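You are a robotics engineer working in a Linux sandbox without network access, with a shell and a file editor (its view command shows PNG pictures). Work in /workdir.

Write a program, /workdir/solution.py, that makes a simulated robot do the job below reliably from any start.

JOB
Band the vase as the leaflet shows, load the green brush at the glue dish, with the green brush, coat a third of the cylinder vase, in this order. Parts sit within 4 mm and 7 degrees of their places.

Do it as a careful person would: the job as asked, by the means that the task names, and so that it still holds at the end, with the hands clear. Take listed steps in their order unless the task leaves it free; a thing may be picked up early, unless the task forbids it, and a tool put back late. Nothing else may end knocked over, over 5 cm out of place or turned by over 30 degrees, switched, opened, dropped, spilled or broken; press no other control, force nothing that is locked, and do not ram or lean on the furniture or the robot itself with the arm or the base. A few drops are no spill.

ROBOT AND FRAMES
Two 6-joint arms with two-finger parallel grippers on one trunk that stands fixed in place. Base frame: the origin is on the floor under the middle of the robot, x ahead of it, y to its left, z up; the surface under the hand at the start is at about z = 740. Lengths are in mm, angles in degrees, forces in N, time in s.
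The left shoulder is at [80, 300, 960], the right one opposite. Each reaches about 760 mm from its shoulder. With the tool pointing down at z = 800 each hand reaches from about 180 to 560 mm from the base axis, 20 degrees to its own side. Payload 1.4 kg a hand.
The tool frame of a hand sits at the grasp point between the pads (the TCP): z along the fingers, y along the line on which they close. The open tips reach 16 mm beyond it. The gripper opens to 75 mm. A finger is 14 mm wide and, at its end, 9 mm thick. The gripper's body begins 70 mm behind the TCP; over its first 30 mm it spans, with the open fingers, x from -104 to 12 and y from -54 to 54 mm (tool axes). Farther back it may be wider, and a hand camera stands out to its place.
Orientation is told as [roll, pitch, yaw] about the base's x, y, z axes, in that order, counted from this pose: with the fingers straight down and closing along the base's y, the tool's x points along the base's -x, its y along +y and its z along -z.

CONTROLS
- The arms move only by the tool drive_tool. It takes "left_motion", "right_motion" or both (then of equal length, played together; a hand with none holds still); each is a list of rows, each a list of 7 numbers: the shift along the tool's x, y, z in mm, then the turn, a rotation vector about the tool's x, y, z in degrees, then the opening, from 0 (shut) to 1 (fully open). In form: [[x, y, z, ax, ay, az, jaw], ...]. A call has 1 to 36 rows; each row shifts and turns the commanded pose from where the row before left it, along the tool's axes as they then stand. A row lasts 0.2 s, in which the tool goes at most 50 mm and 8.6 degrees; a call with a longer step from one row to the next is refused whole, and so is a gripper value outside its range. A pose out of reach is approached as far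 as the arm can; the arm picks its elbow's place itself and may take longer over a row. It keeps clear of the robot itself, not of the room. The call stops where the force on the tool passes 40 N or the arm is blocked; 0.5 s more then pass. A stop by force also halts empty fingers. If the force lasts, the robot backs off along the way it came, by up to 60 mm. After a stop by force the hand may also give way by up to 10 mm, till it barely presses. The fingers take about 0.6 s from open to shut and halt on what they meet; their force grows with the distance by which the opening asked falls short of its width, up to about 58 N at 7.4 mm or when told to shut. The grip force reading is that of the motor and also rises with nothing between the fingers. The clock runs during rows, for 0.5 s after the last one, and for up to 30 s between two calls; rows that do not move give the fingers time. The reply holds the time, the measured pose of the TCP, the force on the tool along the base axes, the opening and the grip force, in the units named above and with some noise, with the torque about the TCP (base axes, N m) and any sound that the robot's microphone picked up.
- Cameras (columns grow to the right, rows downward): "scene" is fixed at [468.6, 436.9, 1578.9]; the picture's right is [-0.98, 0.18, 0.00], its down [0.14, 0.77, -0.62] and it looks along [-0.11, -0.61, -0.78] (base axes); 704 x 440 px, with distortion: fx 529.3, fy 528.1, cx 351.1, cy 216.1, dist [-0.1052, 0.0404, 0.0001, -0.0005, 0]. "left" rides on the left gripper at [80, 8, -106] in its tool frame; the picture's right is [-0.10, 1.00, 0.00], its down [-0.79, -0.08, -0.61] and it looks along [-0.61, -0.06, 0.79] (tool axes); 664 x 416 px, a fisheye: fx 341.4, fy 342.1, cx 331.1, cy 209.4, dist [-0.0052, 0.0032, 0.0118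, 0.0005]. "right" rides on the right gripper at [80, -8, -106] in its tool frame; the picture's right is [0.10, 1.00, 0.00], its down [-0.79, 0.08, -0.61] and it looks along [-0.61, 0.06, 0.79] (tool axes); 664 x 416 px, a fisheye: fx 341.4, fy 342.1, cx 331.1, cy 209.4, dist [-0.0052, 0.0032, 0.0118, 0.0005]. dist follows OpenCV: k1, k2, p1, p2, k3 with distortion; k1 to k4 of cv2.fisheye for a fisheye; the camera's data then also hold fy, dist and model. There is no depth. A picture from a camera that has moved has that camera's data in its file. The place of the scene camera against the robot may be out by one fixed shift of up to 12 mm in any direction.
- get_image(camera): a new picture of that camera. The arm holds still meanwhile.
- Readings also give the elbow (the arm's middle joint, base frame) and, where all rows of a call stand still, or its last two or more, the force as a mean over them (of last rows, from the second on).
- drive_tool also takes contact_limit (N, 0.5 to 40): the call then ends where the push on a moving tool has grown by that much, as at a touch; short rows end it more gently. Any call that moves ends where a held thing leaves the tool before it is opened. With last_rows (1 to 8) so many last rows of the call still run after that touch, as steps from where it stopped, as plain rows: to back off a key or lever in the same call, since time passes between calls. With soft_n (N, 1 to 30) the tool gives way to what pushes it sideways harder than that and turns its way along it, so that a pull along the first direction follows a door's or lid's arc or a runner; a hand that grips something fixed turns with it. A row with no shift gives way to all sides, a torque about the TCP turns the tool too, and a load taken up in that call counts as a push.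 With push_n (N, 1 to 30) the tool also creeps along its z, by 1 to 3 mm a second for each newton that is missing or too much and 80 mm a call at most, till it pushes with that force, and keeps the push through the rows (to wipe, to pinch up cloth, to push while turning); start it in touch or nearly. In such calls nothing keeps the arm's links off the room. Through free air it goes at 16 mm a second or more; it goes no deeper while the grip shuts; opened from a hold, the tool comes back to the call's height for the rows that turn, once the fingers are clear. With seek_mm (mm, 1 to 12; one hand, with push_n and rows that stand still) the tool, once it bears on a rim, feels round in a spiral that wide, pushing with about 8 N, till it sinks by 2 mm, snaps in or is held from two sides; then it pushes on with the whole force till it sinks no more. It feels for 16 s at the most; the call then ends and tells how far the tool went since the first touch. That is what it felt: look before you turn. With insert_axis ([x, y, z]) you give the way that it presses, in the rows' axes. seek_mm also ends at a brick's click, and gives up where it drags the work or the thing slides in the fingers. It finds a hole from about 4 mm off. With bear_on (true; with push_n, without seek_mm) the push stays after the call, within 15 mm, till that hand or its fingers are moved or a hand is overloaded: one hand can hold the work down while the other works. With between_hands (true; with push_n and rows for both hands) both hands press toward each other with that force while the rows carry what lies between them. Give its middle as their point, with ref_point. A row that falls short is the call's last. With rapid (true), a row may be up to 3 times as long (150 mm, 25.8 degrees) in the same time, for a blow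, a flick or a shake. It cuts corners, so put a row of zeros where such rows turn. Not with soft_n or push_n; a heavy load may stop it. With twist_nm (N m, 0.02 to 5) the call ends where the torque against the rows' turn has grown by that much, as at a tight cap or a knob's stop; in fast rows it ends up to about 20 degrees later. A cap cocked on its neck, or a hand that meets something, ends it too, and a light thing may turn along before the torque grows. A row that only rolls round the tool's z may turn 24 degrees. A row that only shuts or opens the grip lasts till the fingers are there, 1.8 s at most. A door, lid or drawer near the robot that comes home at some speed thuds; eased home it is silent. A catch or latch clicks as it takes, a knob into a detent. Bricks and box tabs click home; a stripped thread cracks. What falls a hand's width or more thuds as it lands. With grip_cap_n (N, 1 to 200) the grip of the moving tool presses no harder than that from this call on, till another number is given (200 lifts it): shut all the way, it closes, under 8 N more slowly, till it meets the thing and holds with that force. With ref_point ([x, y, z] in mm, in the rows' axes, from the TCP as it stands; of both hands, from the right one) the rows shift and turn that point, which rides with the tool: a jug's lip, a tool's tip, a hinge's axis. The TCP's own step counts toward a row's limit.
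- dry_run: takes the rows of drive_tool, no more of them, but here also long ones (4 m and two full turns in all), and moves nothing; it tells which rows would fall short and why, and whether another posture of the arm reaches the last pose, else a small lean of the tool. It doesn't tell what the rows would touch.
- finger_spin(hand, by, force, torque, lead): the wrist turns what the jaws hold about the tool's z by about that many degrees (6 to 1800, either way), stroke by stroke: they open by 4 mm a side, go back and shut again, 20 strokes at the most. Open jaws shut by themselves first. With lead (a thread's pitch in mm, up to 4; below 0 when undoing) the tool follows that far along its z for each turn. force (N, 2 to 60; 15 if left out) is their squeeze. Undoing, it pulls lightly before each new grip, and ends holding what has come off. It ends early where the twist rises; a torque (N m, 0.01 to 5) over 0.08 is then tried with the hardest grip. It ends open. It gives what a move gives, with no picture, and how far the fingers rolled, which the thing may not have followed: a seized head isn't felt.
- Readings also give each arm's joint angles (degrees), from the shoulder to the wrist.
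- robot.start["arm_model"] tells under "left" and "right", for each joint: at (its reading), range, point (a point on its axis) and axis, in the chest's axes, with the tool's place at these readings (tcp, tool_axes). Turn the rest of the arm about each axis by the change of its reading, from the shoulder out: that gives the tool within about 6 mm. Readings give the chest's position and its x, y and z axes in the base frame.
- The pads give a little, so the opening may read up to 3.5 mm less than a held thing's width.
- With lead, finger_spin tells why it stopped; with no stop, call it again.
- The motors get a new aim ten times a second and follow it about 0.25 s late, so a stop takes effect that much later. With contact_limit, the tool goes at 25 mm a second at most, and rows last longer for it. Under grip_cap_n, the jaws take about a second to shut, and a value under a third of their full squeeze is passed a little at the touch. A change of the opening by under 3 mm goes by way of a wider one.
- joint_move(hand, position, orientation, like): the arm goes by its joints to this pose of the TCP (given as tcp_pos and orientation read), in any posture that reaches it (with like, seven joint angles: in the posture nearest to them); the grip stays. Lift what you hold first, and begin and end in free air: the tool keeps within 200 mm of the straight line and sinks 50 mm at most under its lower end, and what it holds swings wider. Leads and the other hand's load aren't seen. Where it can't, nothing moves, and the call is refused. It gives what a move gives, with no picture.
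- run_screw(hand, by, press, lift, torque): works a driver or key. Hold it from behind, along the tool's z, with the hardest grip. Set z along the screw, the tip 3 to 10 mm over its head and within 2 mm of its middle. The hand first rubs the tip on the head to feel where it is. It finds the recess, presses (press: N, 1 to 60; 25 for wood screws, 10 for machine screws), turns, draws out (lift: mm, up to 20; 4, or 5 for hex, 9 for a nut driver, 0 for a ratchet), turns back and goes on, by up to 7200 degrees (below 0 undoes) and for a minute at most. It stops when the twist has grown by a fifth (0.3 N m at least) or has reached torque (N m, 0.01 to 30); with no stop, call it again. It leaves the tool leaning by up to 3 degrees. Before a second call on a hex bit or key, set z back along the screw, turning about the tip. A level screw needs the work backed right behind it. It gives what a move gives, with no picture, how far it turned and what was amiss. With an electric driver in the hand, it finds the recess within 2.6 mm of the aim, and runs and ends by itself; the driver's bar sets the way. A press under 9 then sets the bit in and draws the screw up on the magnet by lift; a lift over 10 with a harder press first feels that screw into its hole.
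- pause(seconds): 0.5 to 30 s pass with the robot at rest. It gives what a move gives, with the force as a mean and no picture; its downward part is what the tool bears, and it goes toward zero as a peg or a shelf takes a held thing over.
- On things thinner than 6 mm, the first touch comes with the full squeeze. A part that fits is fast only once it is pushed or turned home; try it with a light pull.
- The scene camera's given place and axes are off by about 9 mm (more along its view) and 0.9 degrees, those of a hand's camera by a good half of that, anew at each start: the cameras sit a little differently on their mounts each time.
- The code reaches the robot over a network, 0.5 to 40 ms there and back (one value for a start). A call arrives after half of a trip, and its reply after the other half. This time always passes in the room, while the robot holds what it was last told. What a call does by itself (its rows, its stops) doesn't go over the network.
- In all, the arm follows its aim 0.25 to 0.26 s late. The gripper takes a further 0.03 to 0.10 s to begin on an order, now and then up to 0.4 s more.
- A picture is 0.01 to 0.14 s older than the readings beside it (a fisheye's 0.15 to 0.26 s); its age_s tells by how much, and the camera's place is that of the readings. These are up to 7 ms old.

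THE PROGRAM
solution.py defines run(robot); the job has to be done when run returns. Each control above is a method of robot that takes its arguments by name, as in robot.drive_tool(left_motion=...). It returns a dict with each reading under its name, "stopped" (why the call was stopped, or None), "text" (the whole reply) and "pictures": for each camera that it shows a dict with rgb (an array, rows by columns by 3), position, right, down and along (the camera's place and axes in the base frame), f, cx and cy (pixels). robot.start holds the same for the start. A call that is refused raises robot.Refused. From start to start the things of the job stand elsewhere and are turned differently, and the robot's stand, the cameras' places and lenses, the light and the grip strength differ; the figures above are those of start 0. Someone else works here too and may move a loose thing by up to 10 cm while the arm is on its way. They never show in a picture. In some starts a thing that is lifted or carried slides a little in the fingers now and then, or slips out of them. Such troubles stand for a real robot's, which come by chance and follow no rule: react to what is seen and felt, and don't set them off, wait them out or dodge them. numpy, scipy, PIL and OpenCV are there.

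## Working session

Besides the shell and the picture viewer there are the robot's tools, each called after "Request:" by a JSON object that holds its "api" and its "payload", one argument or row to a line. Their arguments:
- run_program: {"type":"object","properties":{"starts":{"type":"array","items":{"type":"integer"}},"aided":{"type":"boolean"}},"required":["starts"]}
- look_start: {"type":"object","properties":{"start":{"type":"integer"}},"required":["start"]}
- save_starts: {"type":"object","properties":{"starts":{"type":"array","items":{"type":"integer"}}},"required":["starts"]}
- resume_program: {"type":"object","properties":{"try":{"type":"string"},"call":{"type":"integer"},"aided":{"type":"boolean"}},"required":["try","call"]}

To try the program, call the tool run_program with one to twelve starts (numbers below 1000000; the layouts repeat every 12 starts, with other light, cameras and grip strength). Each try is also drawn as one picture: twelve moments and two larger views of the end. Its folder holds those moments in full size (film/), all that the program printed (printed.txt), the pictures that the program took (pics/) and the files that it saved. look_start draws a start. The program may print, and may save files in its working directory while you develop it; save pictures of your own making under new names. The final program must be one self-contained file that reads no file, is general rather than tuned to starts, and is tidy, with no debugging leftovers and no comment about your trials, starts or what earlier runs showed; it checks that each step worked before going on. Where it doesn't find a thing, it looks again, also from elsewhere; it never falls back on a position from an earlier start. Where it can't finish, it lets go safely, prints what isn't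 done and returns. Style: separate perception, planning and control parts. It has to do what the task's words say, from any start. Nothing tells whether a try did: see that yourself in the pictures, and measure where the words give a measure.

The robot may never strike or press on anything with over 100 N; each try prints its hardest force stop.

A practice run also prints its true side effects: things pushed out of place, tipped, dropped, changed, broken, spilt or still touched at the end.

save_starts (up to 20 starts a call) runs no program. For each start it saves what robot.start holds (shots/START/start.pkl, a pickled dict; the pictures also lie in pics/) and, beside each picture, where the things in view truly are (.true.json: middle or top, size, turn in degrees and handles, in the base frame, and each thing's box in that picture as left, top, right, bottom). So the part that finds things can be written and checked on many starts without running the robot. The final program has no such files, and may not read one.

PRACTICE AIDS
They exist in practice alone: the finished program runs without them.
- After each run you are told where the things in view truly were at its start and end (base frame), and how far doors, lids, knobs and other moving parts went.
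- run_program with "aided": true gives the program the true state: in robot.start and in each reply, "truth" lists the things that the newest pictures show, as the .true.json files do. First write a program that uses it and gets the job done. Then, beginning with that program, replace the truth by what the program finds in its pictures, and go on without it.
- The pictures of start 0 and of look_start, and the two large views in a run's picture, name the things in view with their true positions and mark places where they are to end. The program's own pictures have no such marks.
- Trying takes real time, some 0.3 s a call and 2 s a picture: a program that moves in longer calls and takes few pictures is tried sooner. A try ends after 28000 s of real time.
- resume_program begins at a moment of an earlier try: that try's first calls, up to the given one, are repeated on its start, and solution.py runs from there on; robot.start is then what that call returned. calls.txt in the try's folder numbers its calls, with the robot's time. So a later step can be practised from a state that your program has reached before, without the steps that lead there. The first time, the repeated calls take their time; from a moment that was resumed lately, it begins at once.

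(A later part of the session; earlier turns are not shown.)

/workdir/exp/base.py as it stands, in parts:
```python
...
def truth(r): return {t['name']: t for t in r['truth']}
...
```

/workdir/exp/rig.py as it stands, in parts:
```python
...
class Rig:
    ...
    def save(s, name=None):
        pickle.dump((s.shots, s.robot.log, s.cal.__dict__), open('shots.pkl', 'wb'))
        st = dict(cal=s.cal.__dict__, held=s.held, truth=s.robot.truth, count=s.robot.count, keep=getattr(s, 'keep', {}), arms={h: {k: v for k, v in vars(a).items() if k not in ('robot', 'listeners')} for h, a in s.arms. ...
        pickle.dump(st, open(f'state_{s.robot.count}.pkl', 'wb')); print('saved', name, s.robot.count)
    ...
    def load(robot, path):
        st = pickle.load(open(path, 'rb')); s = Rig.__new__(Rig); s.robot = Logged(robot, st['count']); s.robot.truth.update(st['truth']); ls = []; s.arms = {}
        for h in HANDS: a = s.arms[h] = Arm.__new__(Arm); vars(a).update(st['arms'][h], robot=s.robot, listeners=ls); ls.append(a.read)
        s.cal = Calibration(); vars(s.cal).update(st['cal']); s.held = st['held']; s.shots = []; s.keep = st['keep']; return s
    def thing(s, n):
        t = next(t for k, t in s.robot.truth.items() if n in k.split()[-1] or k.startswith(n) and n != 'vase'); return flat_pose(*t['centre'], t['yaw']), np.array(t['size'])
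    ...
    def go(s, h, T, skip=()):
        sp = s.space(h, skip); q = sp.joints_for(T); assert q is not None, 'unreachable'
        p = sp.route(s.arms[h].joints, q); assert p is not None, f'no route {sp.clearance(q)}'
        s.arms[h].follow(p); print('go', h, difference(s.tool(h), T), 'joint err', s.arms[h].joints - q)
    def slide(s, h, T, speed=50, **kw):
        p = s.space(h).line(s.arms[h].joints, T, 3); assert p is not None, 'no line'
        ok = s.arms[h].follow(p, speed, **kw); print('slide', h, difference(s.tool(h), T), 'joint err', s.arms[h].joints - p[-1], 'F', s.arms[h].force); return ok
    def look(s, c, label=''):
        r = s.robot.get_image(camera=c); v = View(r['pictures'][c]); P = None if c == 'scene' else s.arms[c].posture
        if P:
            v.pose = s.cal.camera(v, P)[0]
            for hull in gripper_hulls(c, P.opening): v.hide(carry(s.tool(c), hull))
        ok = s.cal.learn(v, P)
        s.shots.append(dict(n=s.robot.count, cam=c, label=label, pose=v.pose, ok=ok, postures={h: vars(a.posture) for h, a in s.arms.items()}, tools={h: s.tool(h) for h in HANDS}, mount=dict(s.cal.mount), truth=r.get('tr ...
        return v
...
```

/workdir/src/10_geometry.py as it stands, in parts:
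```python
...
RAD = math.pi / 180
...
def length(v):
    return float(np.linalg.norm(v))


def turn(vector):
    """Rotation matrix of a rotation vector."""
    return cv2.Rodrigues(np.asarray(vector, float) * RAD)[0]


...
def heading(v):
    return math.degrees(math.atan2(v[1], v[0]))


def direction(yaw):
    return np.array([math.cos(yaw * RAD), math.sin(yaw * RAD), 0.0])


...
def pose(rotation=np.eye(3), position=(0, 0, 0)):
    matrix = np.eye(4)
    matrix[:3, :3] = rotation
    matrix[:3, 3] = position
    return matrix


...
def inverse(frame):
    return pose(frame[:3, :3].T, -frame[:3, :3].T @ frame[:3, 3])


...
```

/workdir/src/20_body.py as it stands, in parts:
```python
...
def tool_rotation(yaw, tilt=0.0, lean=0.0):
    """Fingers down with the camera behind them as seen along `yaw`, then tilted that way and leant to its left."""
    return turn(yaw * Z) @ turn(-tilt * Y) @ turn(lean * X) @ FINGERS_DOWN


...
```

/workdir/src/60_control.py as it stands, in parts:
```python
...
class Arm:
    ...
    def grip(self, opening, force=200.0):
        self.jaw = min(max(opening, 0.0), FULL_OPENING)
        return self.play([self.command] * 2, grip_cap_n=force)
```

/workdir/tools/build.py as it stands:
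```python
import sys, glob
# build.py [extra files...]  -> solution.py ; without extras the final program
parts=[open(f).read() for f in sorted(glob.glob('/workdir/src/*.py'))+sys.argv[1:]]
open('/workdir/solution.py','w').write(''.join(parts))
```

View /workdir/viz/a.png

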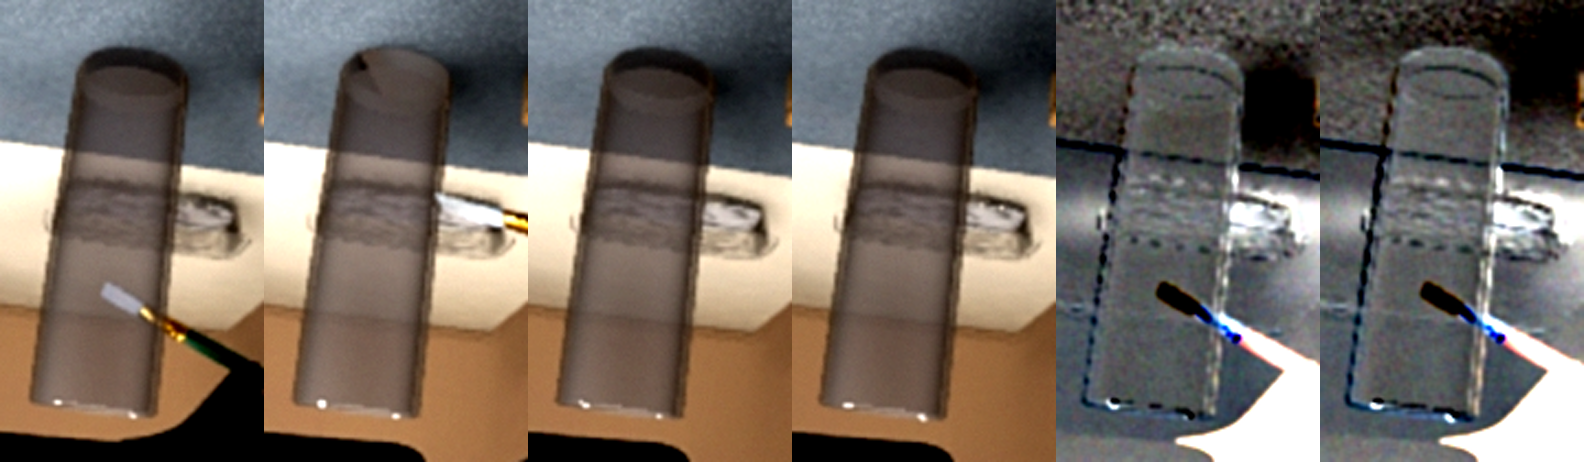

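```bash
cd /workdir && cat > exp/e7.py <<'EOF'
def run(robot):
    g = Rig.load(robot, '/workdir/runs/011_start7/state_35.pkl'); h = 'left'; B = g.keep['B']
    try:
        tip = B @ pose(position=106 * X)
        def at(p, yaw, slope, roll=0): return pose(turn(yaw * Z) @ turn(slope * Y) @ turn(roll * X), p) @ inverse(tip)
        V, _ = g.thing('vase'); yaw = heading(V[:3, 3] - [60, 300, 0]); c = V[:3, 3] * [1, 1, 0]; d = direction(yaw); side = np.cross(Z, d)
        g.arms[h].grip(0, 200)
        G = pose(tool_rotation(39, 45), c + 868 * Z)
        g.go('right', G @ pose(position=-60 * Z), ['vase']); g.slide('right', G, 40); g.look('right', 'at vase'); g.arms['right'].grip(0, 30); g.look('right', 'holding'); print('opening', g.arms['right'].opening); g.save('holding')
        def tell(label):
            g.look('right', label); t = g.robot.truth['green brush']; v = g.robot.truth['cylinder vase']
            p = np.array(t['centre']) + 106 * (direction(t['yaw']) * math.cos(t['tilt'] * RAD) - Z * math.sin(t['tilt'] * RAD)); print('   ', label, 'tip r', length((p - v['centre'])[:2]), 'z', p[2], t['tilt'], v['centre'], v['tilt'])
        g.go(h, at(c - 60 * d + 800 * Z, yaw, 3), ['brush'])
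        g.slide(h, at(c - 10 * d + 800 * Z, yaw, 3), 20); tell('press')
        g.slide(h, at(c - 8 * d - 18 * side + 800 * Z, yaw, 3), 15); tell('sideways')
        g.slide(h, at(c - 8 * d + 18 * side + 800 * Z, yaw, 3), 30); tell('back')
        g.slide(h, at(c - 15 * d + 780 * Z, yaw, 3), 30); tell('down')
        g.slide(h, at(c - 70 * d + 800 * Z, yaw, 3), 50); tell('off'); g.look('scene')
        g.arms['right'].grip(75); g.slide('right', G @ pose(position=-70 * Z), 60); g.go('right', pose(tool_rotation(45, 35), (385, -45, 860)))
        g.slide(h, at(c - 70 * d + 915 * Z, yaw, 3), 100); g.slide(h, at(c - 10 * d + 910 * Z, yaw, 5), 50); g.slide(h, at(c - 10 * d + 888 * Z, yaw, 5), 20); tell('rim')
        g.slide(h, at(c - 18 * d + 888 * Z, yaw, 5), 20); g.slide(h, at(c - 70 * d + 920 * Z, yaw, 5), 50); tell('off rim')
        g.slide(h, at(c - 70 * d - 30 * side + 760 * Z, yaw, 25), 100); g.slide(h, at(c - 70 * d - 30 * side + 742 * Z, yaw, 25), 20); g.slide(h, at(c - 90 * d - 30 * side + 742 * Z, yaw, 25), 20); tell('felt')
        g.slide(h, at(c - 100 * d + 830 * Z, yaw, 25), 100); tell('end'); g.look('scene')
    finally:
        g.save('end')
EOF
python tools/build.py exp/rig.py exp/e7.py; python tools/fake.py 7 runs/011_start7/state_35.pkl 2>&1 | tail -3
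```

```text
look 70 scene  False
saved end 70
time 49.00000000000012 calls 22 pics 13
```

```bash
cd /workdir && ls && cat exp/e7.py && cat exp/rig.py
```

```text
exp
pics
runs
shots
solution.py
src
start0
tools
viz
def run(robot):
    g = Rig.load(robot, '/workdir/runs/011_start7/state_35.pkl'); h = 'left'; B = g.keep['B']
    try:
        tip = B @ pose(position=106 * X)
        def at(p, yaw, slope, roll=0): return pose(turn(yaw * Z) @ turn(slope * Y) @ turn(roll * X), p) @ inverse(tip)
        V, _ = g.thing('vase'); yaw = heading(V[:3, 3] - [60, 300, 0]); c = V[:3, 3] * [1, 1, 0]; d = direction(yaw); side = np.cross(Z, d)
        g.arms[h].grip(0, 200)
        G = pose(tool_rotation(39, 45), c + 868 * Z)
        g.go('right', G @ pose(position=-60 * Z), ['vase']); g.slide('right', G, 40); g.look('right', 'at vase'); g.arms['right'].grip(0, 30); g.look('right', 'holding'); print('opening', g.arms['right'].opening); g.save('holding')
        def tell(label):
            g.look('right', label); t = g.robot.truth['green brush']; v = g.robot.truth['cylinder vase']
            p = np.array(t['centre']) + 106 * (direction(t['yaw']) * math.cos(t['tilt'] * RAD) - Z * math.sin(t['tilt'] * RAD)); print('   ', label, 'tip r', length((p - v['centre'])[:2]), 'z', p[2], t['tilt'], v['centre'], v['tilt'])
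        g.go(h, at(c - 60 * d + 800 * Z, yaw, 3), ['brush'])
        g.slide(h, at(c - 10 * d + 800 * Z, yaw, 3), 20); tell('press')
        g.slide(h, at(c - 8 * d - 18 * side + 800 * Z, yaw, 3), 15); tell('sideways')
        g.slide(h, at(c - 8 * d + 18 * side + 800 * Z, yaw, 3), 30); tell('back')
        g.slide(h, at(c - 15 * d + 780 * Z, yaw, 3), 30); tell('down')
        g.slide(h, at(c - 70 * d + 800 * Z, yaw, 3), 50); tell('off'); g.look('scene')
        g.arms['right'].grip(75); g.slide('right', G @ pose(position=-70 * Z), 60); g.go('right', pose(tool_rotation(45, 35), (385, -45, 860)))
        g.slide(h, at(c - 70 * d + 915 * Z, yaw, 3), 100); g.slide(h, at(c - 10 * d + 910 * Z, yaw, 5), 50); g.slide(h, at(c - 10 * d + 888 * Z, yaw, 5), 20); tell('rim')
        g.slide(h, at(c - 18 * d + 888 * Z, yaw, 5), 20); g.slide(h, at(c - 70 * d + 920 * Z, yaw, 5), 50); tell('off rim')
        g.slide(h, at(c - 70 * d - 30 * side + 760 * Z, yaw, 25), 100); g.slide(h, at(c - 70 * d - 30 * side + 742 * Z, yaw, 25), 20); g.slide(h, at(c - 90 * d - 30 * side + 742 * Z, yaw, 25), 20); tell('felt')
        g.slide(h, at(c - 100 * d + 830 * Z, yaw, 25), 100); tell('end'); g.look('scene')
    finally:
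        g.save('end')


import pickle, os, time
np.set_printoptions(precision=2, suppress=True, linewidth=200)
class Logged:
    def __init__(s, robot, count=0): s.robot = robot; s.start = robot.start; s.Refused = robot.Refused; s.count = count; s.log = []; s.truth = {}; s.take(robot.start)
    def take(s, r):
        for t in r.get('truth', []): s.truth[t['name']] = t
    def __getattr__(s, name):
        def call(**kw):
            r = getattr(s.robot, name)(**kw); s.count += 1; s.take(r)
            s.log.append((s.count, name, kw, {k: v for k, v in r.items() if k != 'pictures'}))
            if r.get('stopped'): print('   STOP', s.count, r['stopped'])
            return r
        return call
class Rig:
    def __init__(s, robot):
        s.robot = Logged(robot); ls = []; s.arms = {h: Arm(s.robot, h, ls) for h in HANDS}; s.cal = Calibration(); s.shots = []
        B = s.robot.truth['vase project board']; s.cal.state[54:] = B['centre'][:2] + [B['yaw']]; s.cal.covariance[54:, 54:] = np.eye(3) * .1
        for h in HANDS: s.cal.find_mount(View(robot.start['pictures'][h]), s.arms[h].posture)
        s.held = {h: np.zeros((0, 4)) for h in HANDS}
    def save(s, name=None):
        pickle.dump((s.shots, s.robot.log, s.cal.__dict__), open('shots.pkl', 'wb'))
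        st = dict(cal=s.cal.__dict__, held=s.held, truth=s.robot.truth, count=s.robot.count, keep=getattr(s, 'keep', {}), arms={h: {k: v for k, v in vars(a).items() if k not in ('robot', 'listeners')} for h, a in s.arms.items()})
        pickle.dump(st, open(f'state_{s.robot.count}.pkl', 'wb')); print('saved', name, s.robot.count)
    @staticmethod
    def load(robot, path):
        st = pickle.load(open(path, 'rb')); s = Rig.__new__(Rig); s.robot = Logged(robot, st['count']); s.robot.truth.update(st['truth']); ls = []; s.arms = {}
        for h in HANDS: a = s.arms[h] = Arm.__new__(Arm); vars(a).update(st['arms'][h], robot=s.robot, listeners=ls); ls.append(a.read)
        s.cal = Calibration(); vars(s.cal).update(st['cal']); s.held = st['held']; s.shots = []; s.keep = st['keep']; return s
    def thing(s, n):
        t = next(t for k, t in s.robot.truth.items() if n in k.split()[-1] or k.startswith(n) and n != 'vase'); return flat_pose(*t['centre'], t['yaw']), np.array(t['size'])
    def solids(s, skip=()):
        out = [TABLE, block((-200, -110, -8), (200, 110, 0)).at(s.cal.board)]
        for n in ('pedestal', 'vase', 'wide', 'lipped', 'brush', 'dish'):
            if n in skip: continue
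            F, size = s.thing(n); out.append(Solid(F, size / 2, n not in ('brush', 'dish')))
        F, size = s.thing('leaflet'); out.append(Solid(F @ pose(turn(54 * X)) @ pose(position=-100 * Z), np.array([210, 165, 100.])))
        return out
    def space(s, h, skip=()):
        o = s.arms[OTHER[h]]; other = body_balls(s.cal.frames(o.hand, o.joints), np.vstack([hand_balls(o.hand, o.opening), s.held[o.hand]]))
        return Space(s.cal, h, np.vstack([hand_balls(h, s.arms[h].opening), s.held[h]]), s.solids(skip), other)
    def tool(s, h): return s.cal.tool(s.arms[h].posture)
    def go(s, h, T, skip=()):
        sp = s.space(h, skip); q = sp.joints_for(T); assert q is not None, 'unreachable'
        p = sp.route(s.arms[h].joints, q); assert p is not None, f'no route {sp.clearance(q)}'
        s.arms[h].follow(p); print('go', h, difference(s.tool(h), T), 'joint err', s.arms[h].joints - q)
    def slide(s, h, T, speed=50, **kw):
        p = s.space(h).line(s.arms[h].joints, T, 3); assert p is not None, 'no line'
        ok = s.arms[h].follow(p, speed, **kw); print('slide', h, difference(s.tool(h), T), 'joint err', s.arms[h].joints - p[-1], 'F', s.arms[h].force); return ok
    def look(s, c, label=''):
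        r = s.robot.get_image(camera=c); v = View(r['pictures'][c]); P = None if c == 'scene' else s.arms[c].posture
        if P:
            v.pose = s.cal.camera(v, P)[0]
            for hull in gripper_hulls(c, P.opening): v.hide(carry(s.tool(c), hull))
        ok = s.cal.learn(v, P)
        s.shots.append(dict(n=s.robot.count, cam=c, label=label, pose=v.pose, ok=ok, postures={h: vars(a.posture) for h, a in s.arms.items()}, tools={h: s.tool(h) for h in HANDS}, mount=dict(s.cal.mount), truth=r.get('truth'))); print('look', s.robot.count, c, label, ok)
        return v
    def survey(s, h):
        B = s.cal.board[:3, 3]; n = 0
        for off, yaw, tilt in (((-50, 40, 250), -10, 22), ((-60, 90, 200), -60, 5)):
            T = pose(tool_rotation(heading(B - [60, 300 * SIDE[h], 0]) + yaw * SIDE[h], tilt), B + np.multiply(off, [1, SIDE[h], 1])); s.go(h, T); s.look(h, 'survey')
    def park(s, h): s.go(h, pose(tool_rotation(0), (330, 330 * SIDE[h], 960)))
```

```bash
cd /workdir && wc -l src/* && cat src/00_head.py src/10_geometry.py src/20_body.py
```

```text
   14 src/00_head.py
  105 src/10_geometry.py
  138 src/20_body.py
  217 src/30_view.py
   44 src/35_shapes.py
  116 src/40_calibration.py
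  106 src/50_room.py
  107 src/60_control.py
  847 total
"""Band the vase as the leaflet shows, load the green brush with glue and coat a third of the vase.

Parts of this file: geometry, the robot's body, perception, planning, control, and the job.
Lengths are in mm and angles in degrees; a pose is a 4 x 4 matrix in the base frame.
"""
import itertools
import math
from dataclasses import dataclass, field

import cv2
import numpy as np
from scipy.ndimage import maximum_filter
from scipy.spatial.transform import Rotation


# ======================================================================================
# Geometry
# ======================================================================================

X, Y, Z = np.eye(3)
RAD = math.pi / 180


def unit(v):
    v = np.asarray(v, float)
    return v / np.maximum(np.linalg.norm(v, axis=-1, keepdims=True), 1e-9)


def dot(a, b):
    return np.einsum("...k,...k", a, b)


def length(v):
    return float(np.linalg.norm(v))


def turn(vector):
    """Rotation matrix of a rotation vector."""
    return cv2.Rodrigues(np.asarray(vector, float) * RAD)[0]


def turn_vector(rotation):
    return Rotation.from_matrix(rotation).as_rotvec(degrees=True)


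def turn_between(a, b):
    """Rotation vector of the shortest turn that takes direction a to direction b."""
    return unit(np.cross(a, b)) * angle_between(a, b)


def angle_between(a, b):
    return math.degrees(math.atan2(length(np.cross(a, b)), float(np.dot(a, b))))


def heading(v):
    return math.degrees(math.atan2(v[1], v[0]))


def direction(yaw):
    return np.array([math.cos(yaw * RAD), math.sin(yaw * RAD), 0.0])


def wrap(angle):
    return (angle + 180) % 360 - 180


def pose(rotation=np.eye(3), position=(0, 0, 0)):
    matrix = np.eye(4)
    matrix[:3, :3] = rotation
    matrix[:3, 3] = position
    return matrix


def flat_pose(x, y, z, yaw=0.0):
    return pose(turn(yaw * Z), (x, y, z))


def inverse(frame):
    return pose(frame[:3, :3].T, -frame[:3, :3].T @ frame[:3, 3])


def carry(frame, points):
    """Points given in a frame, in the frame's parent."""
    return np.asarray(points, float) @ frame[:3, :3].T + frame[:3, 3]


def local(frame, points):
    """Points given in a frame's parent, in the frame."""
    return (np.asarray(points, float) - frame[:3, 3]) @ frame[:3, :3]


def shifted(frame, shift):
    return pose(frame[:3, :3], frame[:3, 3] + shift)


def nudged(frame, step):
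    """A frame shifted by step[:3] and turned about its own origin by step[3:], in parent axes."""
    return pose(turn(step[3:]) @ frame[:3, :3], frame[:3, 3] + step[:3])


def difference(frame, origin):
    """The step that nudges origin to frame."""
    return np.r_[frame[:3, 3] - origin[:3, 3], turn_vector(frame[:3, :3] @ origin[:3, :3].T)]


def transport(source, target):
    """Matrix that restates a small rigid step about one point as a step about another."""
    matrix = np.eye(6)
    matrix[:3, 3:] = np.cross(np.eye(3), np.asarray(target) - source).T * RAD
    return matrix


def blend(a, b, share):
    return nudged(a, difference(b, a) * share)


def tilt_of(frame):
    return angle_between(frame[:3, 2], Z)


# ======================================================================================
# The robot's body
# ======================================================================================

HANDS = ("left", "right")
SIDE = {"left": 1, "right": -1}
OTHER = {"left": "right", "right": "left"}
FULL_OPENING = 75.0
FINGERS_DOWN = np.diag([-1.0, 1.0, -1.0])

UPPER_ARM, FOREARM, WRIST_LINK = 264.0, np.array([-60.0, 0.0, 245.0]), 73.8
WRIST_TO_TCP = np.array([44.2, 0.0, 166.5])
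JOINT_AXES = np.array([Z, Y, Y, Y, X, Z])
JOINT_SKEWS = np.cross(np.eye(3), JOINT_AXES[:, None])
JOINT_ZERO = np.array([0, 0, 0, 0, 90.0, 0])
JOINT_LOW = np.array([-145.0, -85.0, 22.0, -85.0, 6.0, -115.0])
JOINT_HIGH = np.array([145.0, 115.0, 170.0, 86.0, 174.0, 115.0])
LINK_MASSES = np.array([0.0, 1.0, 0.9, 0.45, 0.35, 0.55])
LINK_CENTRES = np.array([(0, 0, 0, 1), (0, 0, 132, 1), (-50, 0, 130, 1), (20, 0, 50, 1), (0, 0, 30, 1), (0, 0, 70, 1)], float)


def tool_rotation(yaw, tilt=0.0, lean=0.0):
    """Fingers down with the camera behind them as seen along `yaw`, then tilted that way and leant to its left."""
    return turn(yaw * Z) @ turn(-tilt * Y) @ turn(lean * X) @ FINGERS_DOWN


def read_pose(reply, hand):
    rotation = Rotation.from_euler("xyz", reply[hand + "_orientation"], degrees=True).as_matrix()
    return pose(rotation @ FINGERS_DOWN, reply[hand + "_tcp_pos"])


def link_frames(hand, joints):
    """Frames of the six joints and of the tool, for one posture or an array of them.

    Both arms count their angles as the right one does."""
    angles = (np.asarray(joints) - JOINT_ZERO)[..., None, None] * RAD
    frames = np.zeros(angles.shape[:-3] + (7, 4, 4)) + np.eye(4)
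    frames[..., :6, :3, :3] += np.sin(angles) * JOINT_SKEWS + (1 - np.cos(angles)) * (JOINT_SKEWS @ JOINT_SKEWS)
    frames[..., :3, 3] = [(60, 300 * SIDE[hand], 960), 20 * X, UPPER_ARM * Z, FOREARM, WRIST_LINK * Z, 0 * Z, WRIST_TO_TCP]
    for link in range(1, 7):
        frames[..., link, :, :] = frames[..., link - 1, :, :] @ frames[..., link, :, :]
    return frames


def tool_pose(hand, joints):
    return link_frames(hand, joints)[..., 6, :, :]


def solve_joints(hand, tool, slack=0.0):
    """Joint angles that give a tool pose, or None where it is out of reach."""
    wrist = carry(tool, -WRIST_TO_TCP) - (60, 300 * SIDE[hand], 960)
    swing = heading(wrist)
    rotation = turn(-swing * Z) @ tool[:3, :3]
    pitch = math.atan2(rotation[0, 2], rotation[2, 2]) % (2 * math.pi)
    out = math.hypot(wrist[0], wrist[1]) - 20 - WRIST_LINK * math.sin(pitch)
    up = wrist[2] - WRIST_LINK * math.cos(pitch)
    fore = math.hypot(FOREARM[0], FOREARM[2])
    cosine = (out ** 2 + up ** 2 - UPPER_ARM ** 2 - fore ** 2) / (2 * UPPER_ARM * fore)
    if abs(cosine) > 1:
        return None
    bend = math.acos(cosine)
    shoulder = math.atan2(out, up) - math.atan2(fore * math.sin(bend), UPPER_ARM + fore * cosine)
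    elbow = bend + math.atan2(-FOREARM[0], FOREARM[2])
    sideways = math.asin(min(max(-rotation[1, 2], -1), 1))
    roll = math.atan2(rotation[1, 0], rotation[1, 1])
    joints = np.r_[swing, np.degrees([shoulder, elbow, pitch - shoulder - elbow, sideways, roll])] + JOINT_ZERO
    return joints if np.all(joints >= JOINT_LOW - slack) and np.all(joints <= JOINT_HIGH + slack) else None


def joint_jacobian(frames, point):
    """Step of a frame at `point` on the tool per degree of each joint."""
    axes = np.einsum("jab,jb->ja", frames[:6, :3, :3], JOINT_AXES)
    return np.r_[np.cross(axes, point - frames[:6, :3, 3]).T * RAD, axes.T]


def gravity_torques(frames):
    """The arm's own weight on each joint, in N m."""
    axes = np.einsum("...jab,jb->...ja", frames[..., :6, :3, :3], JOINT_AXES)
    centres = np.einsum("...jab,jb->...ja", frames[..., :6, :3, :], LINK_CENTRES)
    moments = np.cumsum((centres * LINK_MASSES[:, None])[..., ::-1, :], axis=-2)[..., ::-1, :]
    levers = moments - frames[..., :6, :3, 3] * np.cumsum(LINK_MASSES[::-1])[::-1, None]
    return -9.81e-3 * (axes[..., 0] * levers[..., 1] - axes[..., 1] * levers[..., 0])


def nominal_mount(hand):
    """The hand camera's pose in the tool frame."""
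    side = SIDE[hand]
    axes = [[-0.0974 * side, 0.9952, 0], [-0.7871, -0.0769 * side, -0.612], [-0.6091, -0.0597 * side, 0.7908]]
    left, _, right = np.linalg.svd(np.transpose(axes))
    return pose(left @ right, (79.5, 7.75 * side, -107.1))


def box_points(xs, ys, zs):
    return np.array(list(itertools.product(xs, ys, zs)), float)


def gripper_hulls(hand, opening):
    """Convex pieces that cover the gripper as its own camera sees it, in the tool frame."""
    tip = [(7.5, 0, 15.5), (7.5, 2.2, 14.5), (-4, 0, 15.5), (-16.4, 0, 1.6)]
    waist = [(7.5, 0, -12.7), (7.5, 6.8, -12.7), (-25.5, 0, -12.7)]
    root = [(7.5, 22.5, -50.5), (7.5, 26, -68), (7.5, 0, -68), (-62, 0, -68), (-62, 26, -68)]
    hulls = [(np.array(piece) + opening / 2 * Y) * [1, side, 1] for piece in (tip + waist, waist + root) for side in (-1, 1)]
    bar = box_points((0, 7.5), SIDE[hand] * (opening / 2 + np.linspace(-36, 26, 6)), (-64, -76))
    return hulls + [bar, box_points((-100, 1), np.linspace(-50, 50, 7), (-70.5, -100))]



def ball_row(a, b, count):
    """Balls (x, y, z, radius) evenly from one to another."""
    return np.linspace(a, b, count)


FINGER_BALLS = np.vstack([ball_row((5, 1.5, 13, 2.5), (-2, 1.5, 13, 2.5), 2), ball_row((4, 2, 5, 3.5), (-10, 2, 5, 3), 3),
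                          ball_row((3, 3, -4, 4), (-16, 2, -4, 4), 3), ball_row((3, 4, -14, 5), (-22, 4, -14, 5), 3),
                          ball_row((0, 7, -28, 8), (-28, 7, -28, 8), 3), ball_row((-4, 12, -46, 12), (-42, 12, -46, 12), 3),
                          ball_row((-5, 14, -62, 13), (-70, 14, -62, 13), 4)])
PLATE_BALLS = np.c_[box_points((-90, -61, -32, -3), (-39, -13, 13, 39), [-82]), np.full(16, 16.0)]
HOUSING_BALLS = ball_row((-44, 0, -112, 34), (-44, 0, -166, 34), 3)
ARM_BALLS = {1: ball_row((0, 0, 0, 50), (0, 0, 264, 55), 6),
             2: ball_row((-55, 0, 30, 45), (-60, 0, 245, 40), 6),
             3: np.array([(-35, 0, 35, 36), (-58, 0, 74, 38)], float)}


def hand_balls(hand, opening):
    """Balls that fill the gripper and its camera, in the tool frame."""
    finger = FINGER_BALLS + [0, opening / 2, 0, 0]
    camera = np.vstack([ball_row((5, 0, -126, 10), (62, 6 * SIDE[hand], -114, 10), 4), (85, 8 * SIDE[hand], -112, 20)])
    return np.vstack([finger, finger * [1, -1, 1, 1], PLATE_BALLS, HOUSING_BALLS, camera])


def body_balls(frames, on_tool):
    """The arm's balls and those on the tool in the base frame, for one posture's frames or an array of them."""
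    placed = []
    for link, balls in [*ARM_BALLS.items(), (6, on_tool)]:
        centres = balls[:, :3] @ np.swapaxes(frames[..., link, :3, :3], -1, -2) + frames[..., link, None, :3, 3]
        placed.append(np.concatenate([centres, np.broadcast_to(balls[:, 3:], centres.shape[:-1] + (1,))], axis=-1))
    return np.concatenate(placed, axis=-2)
```

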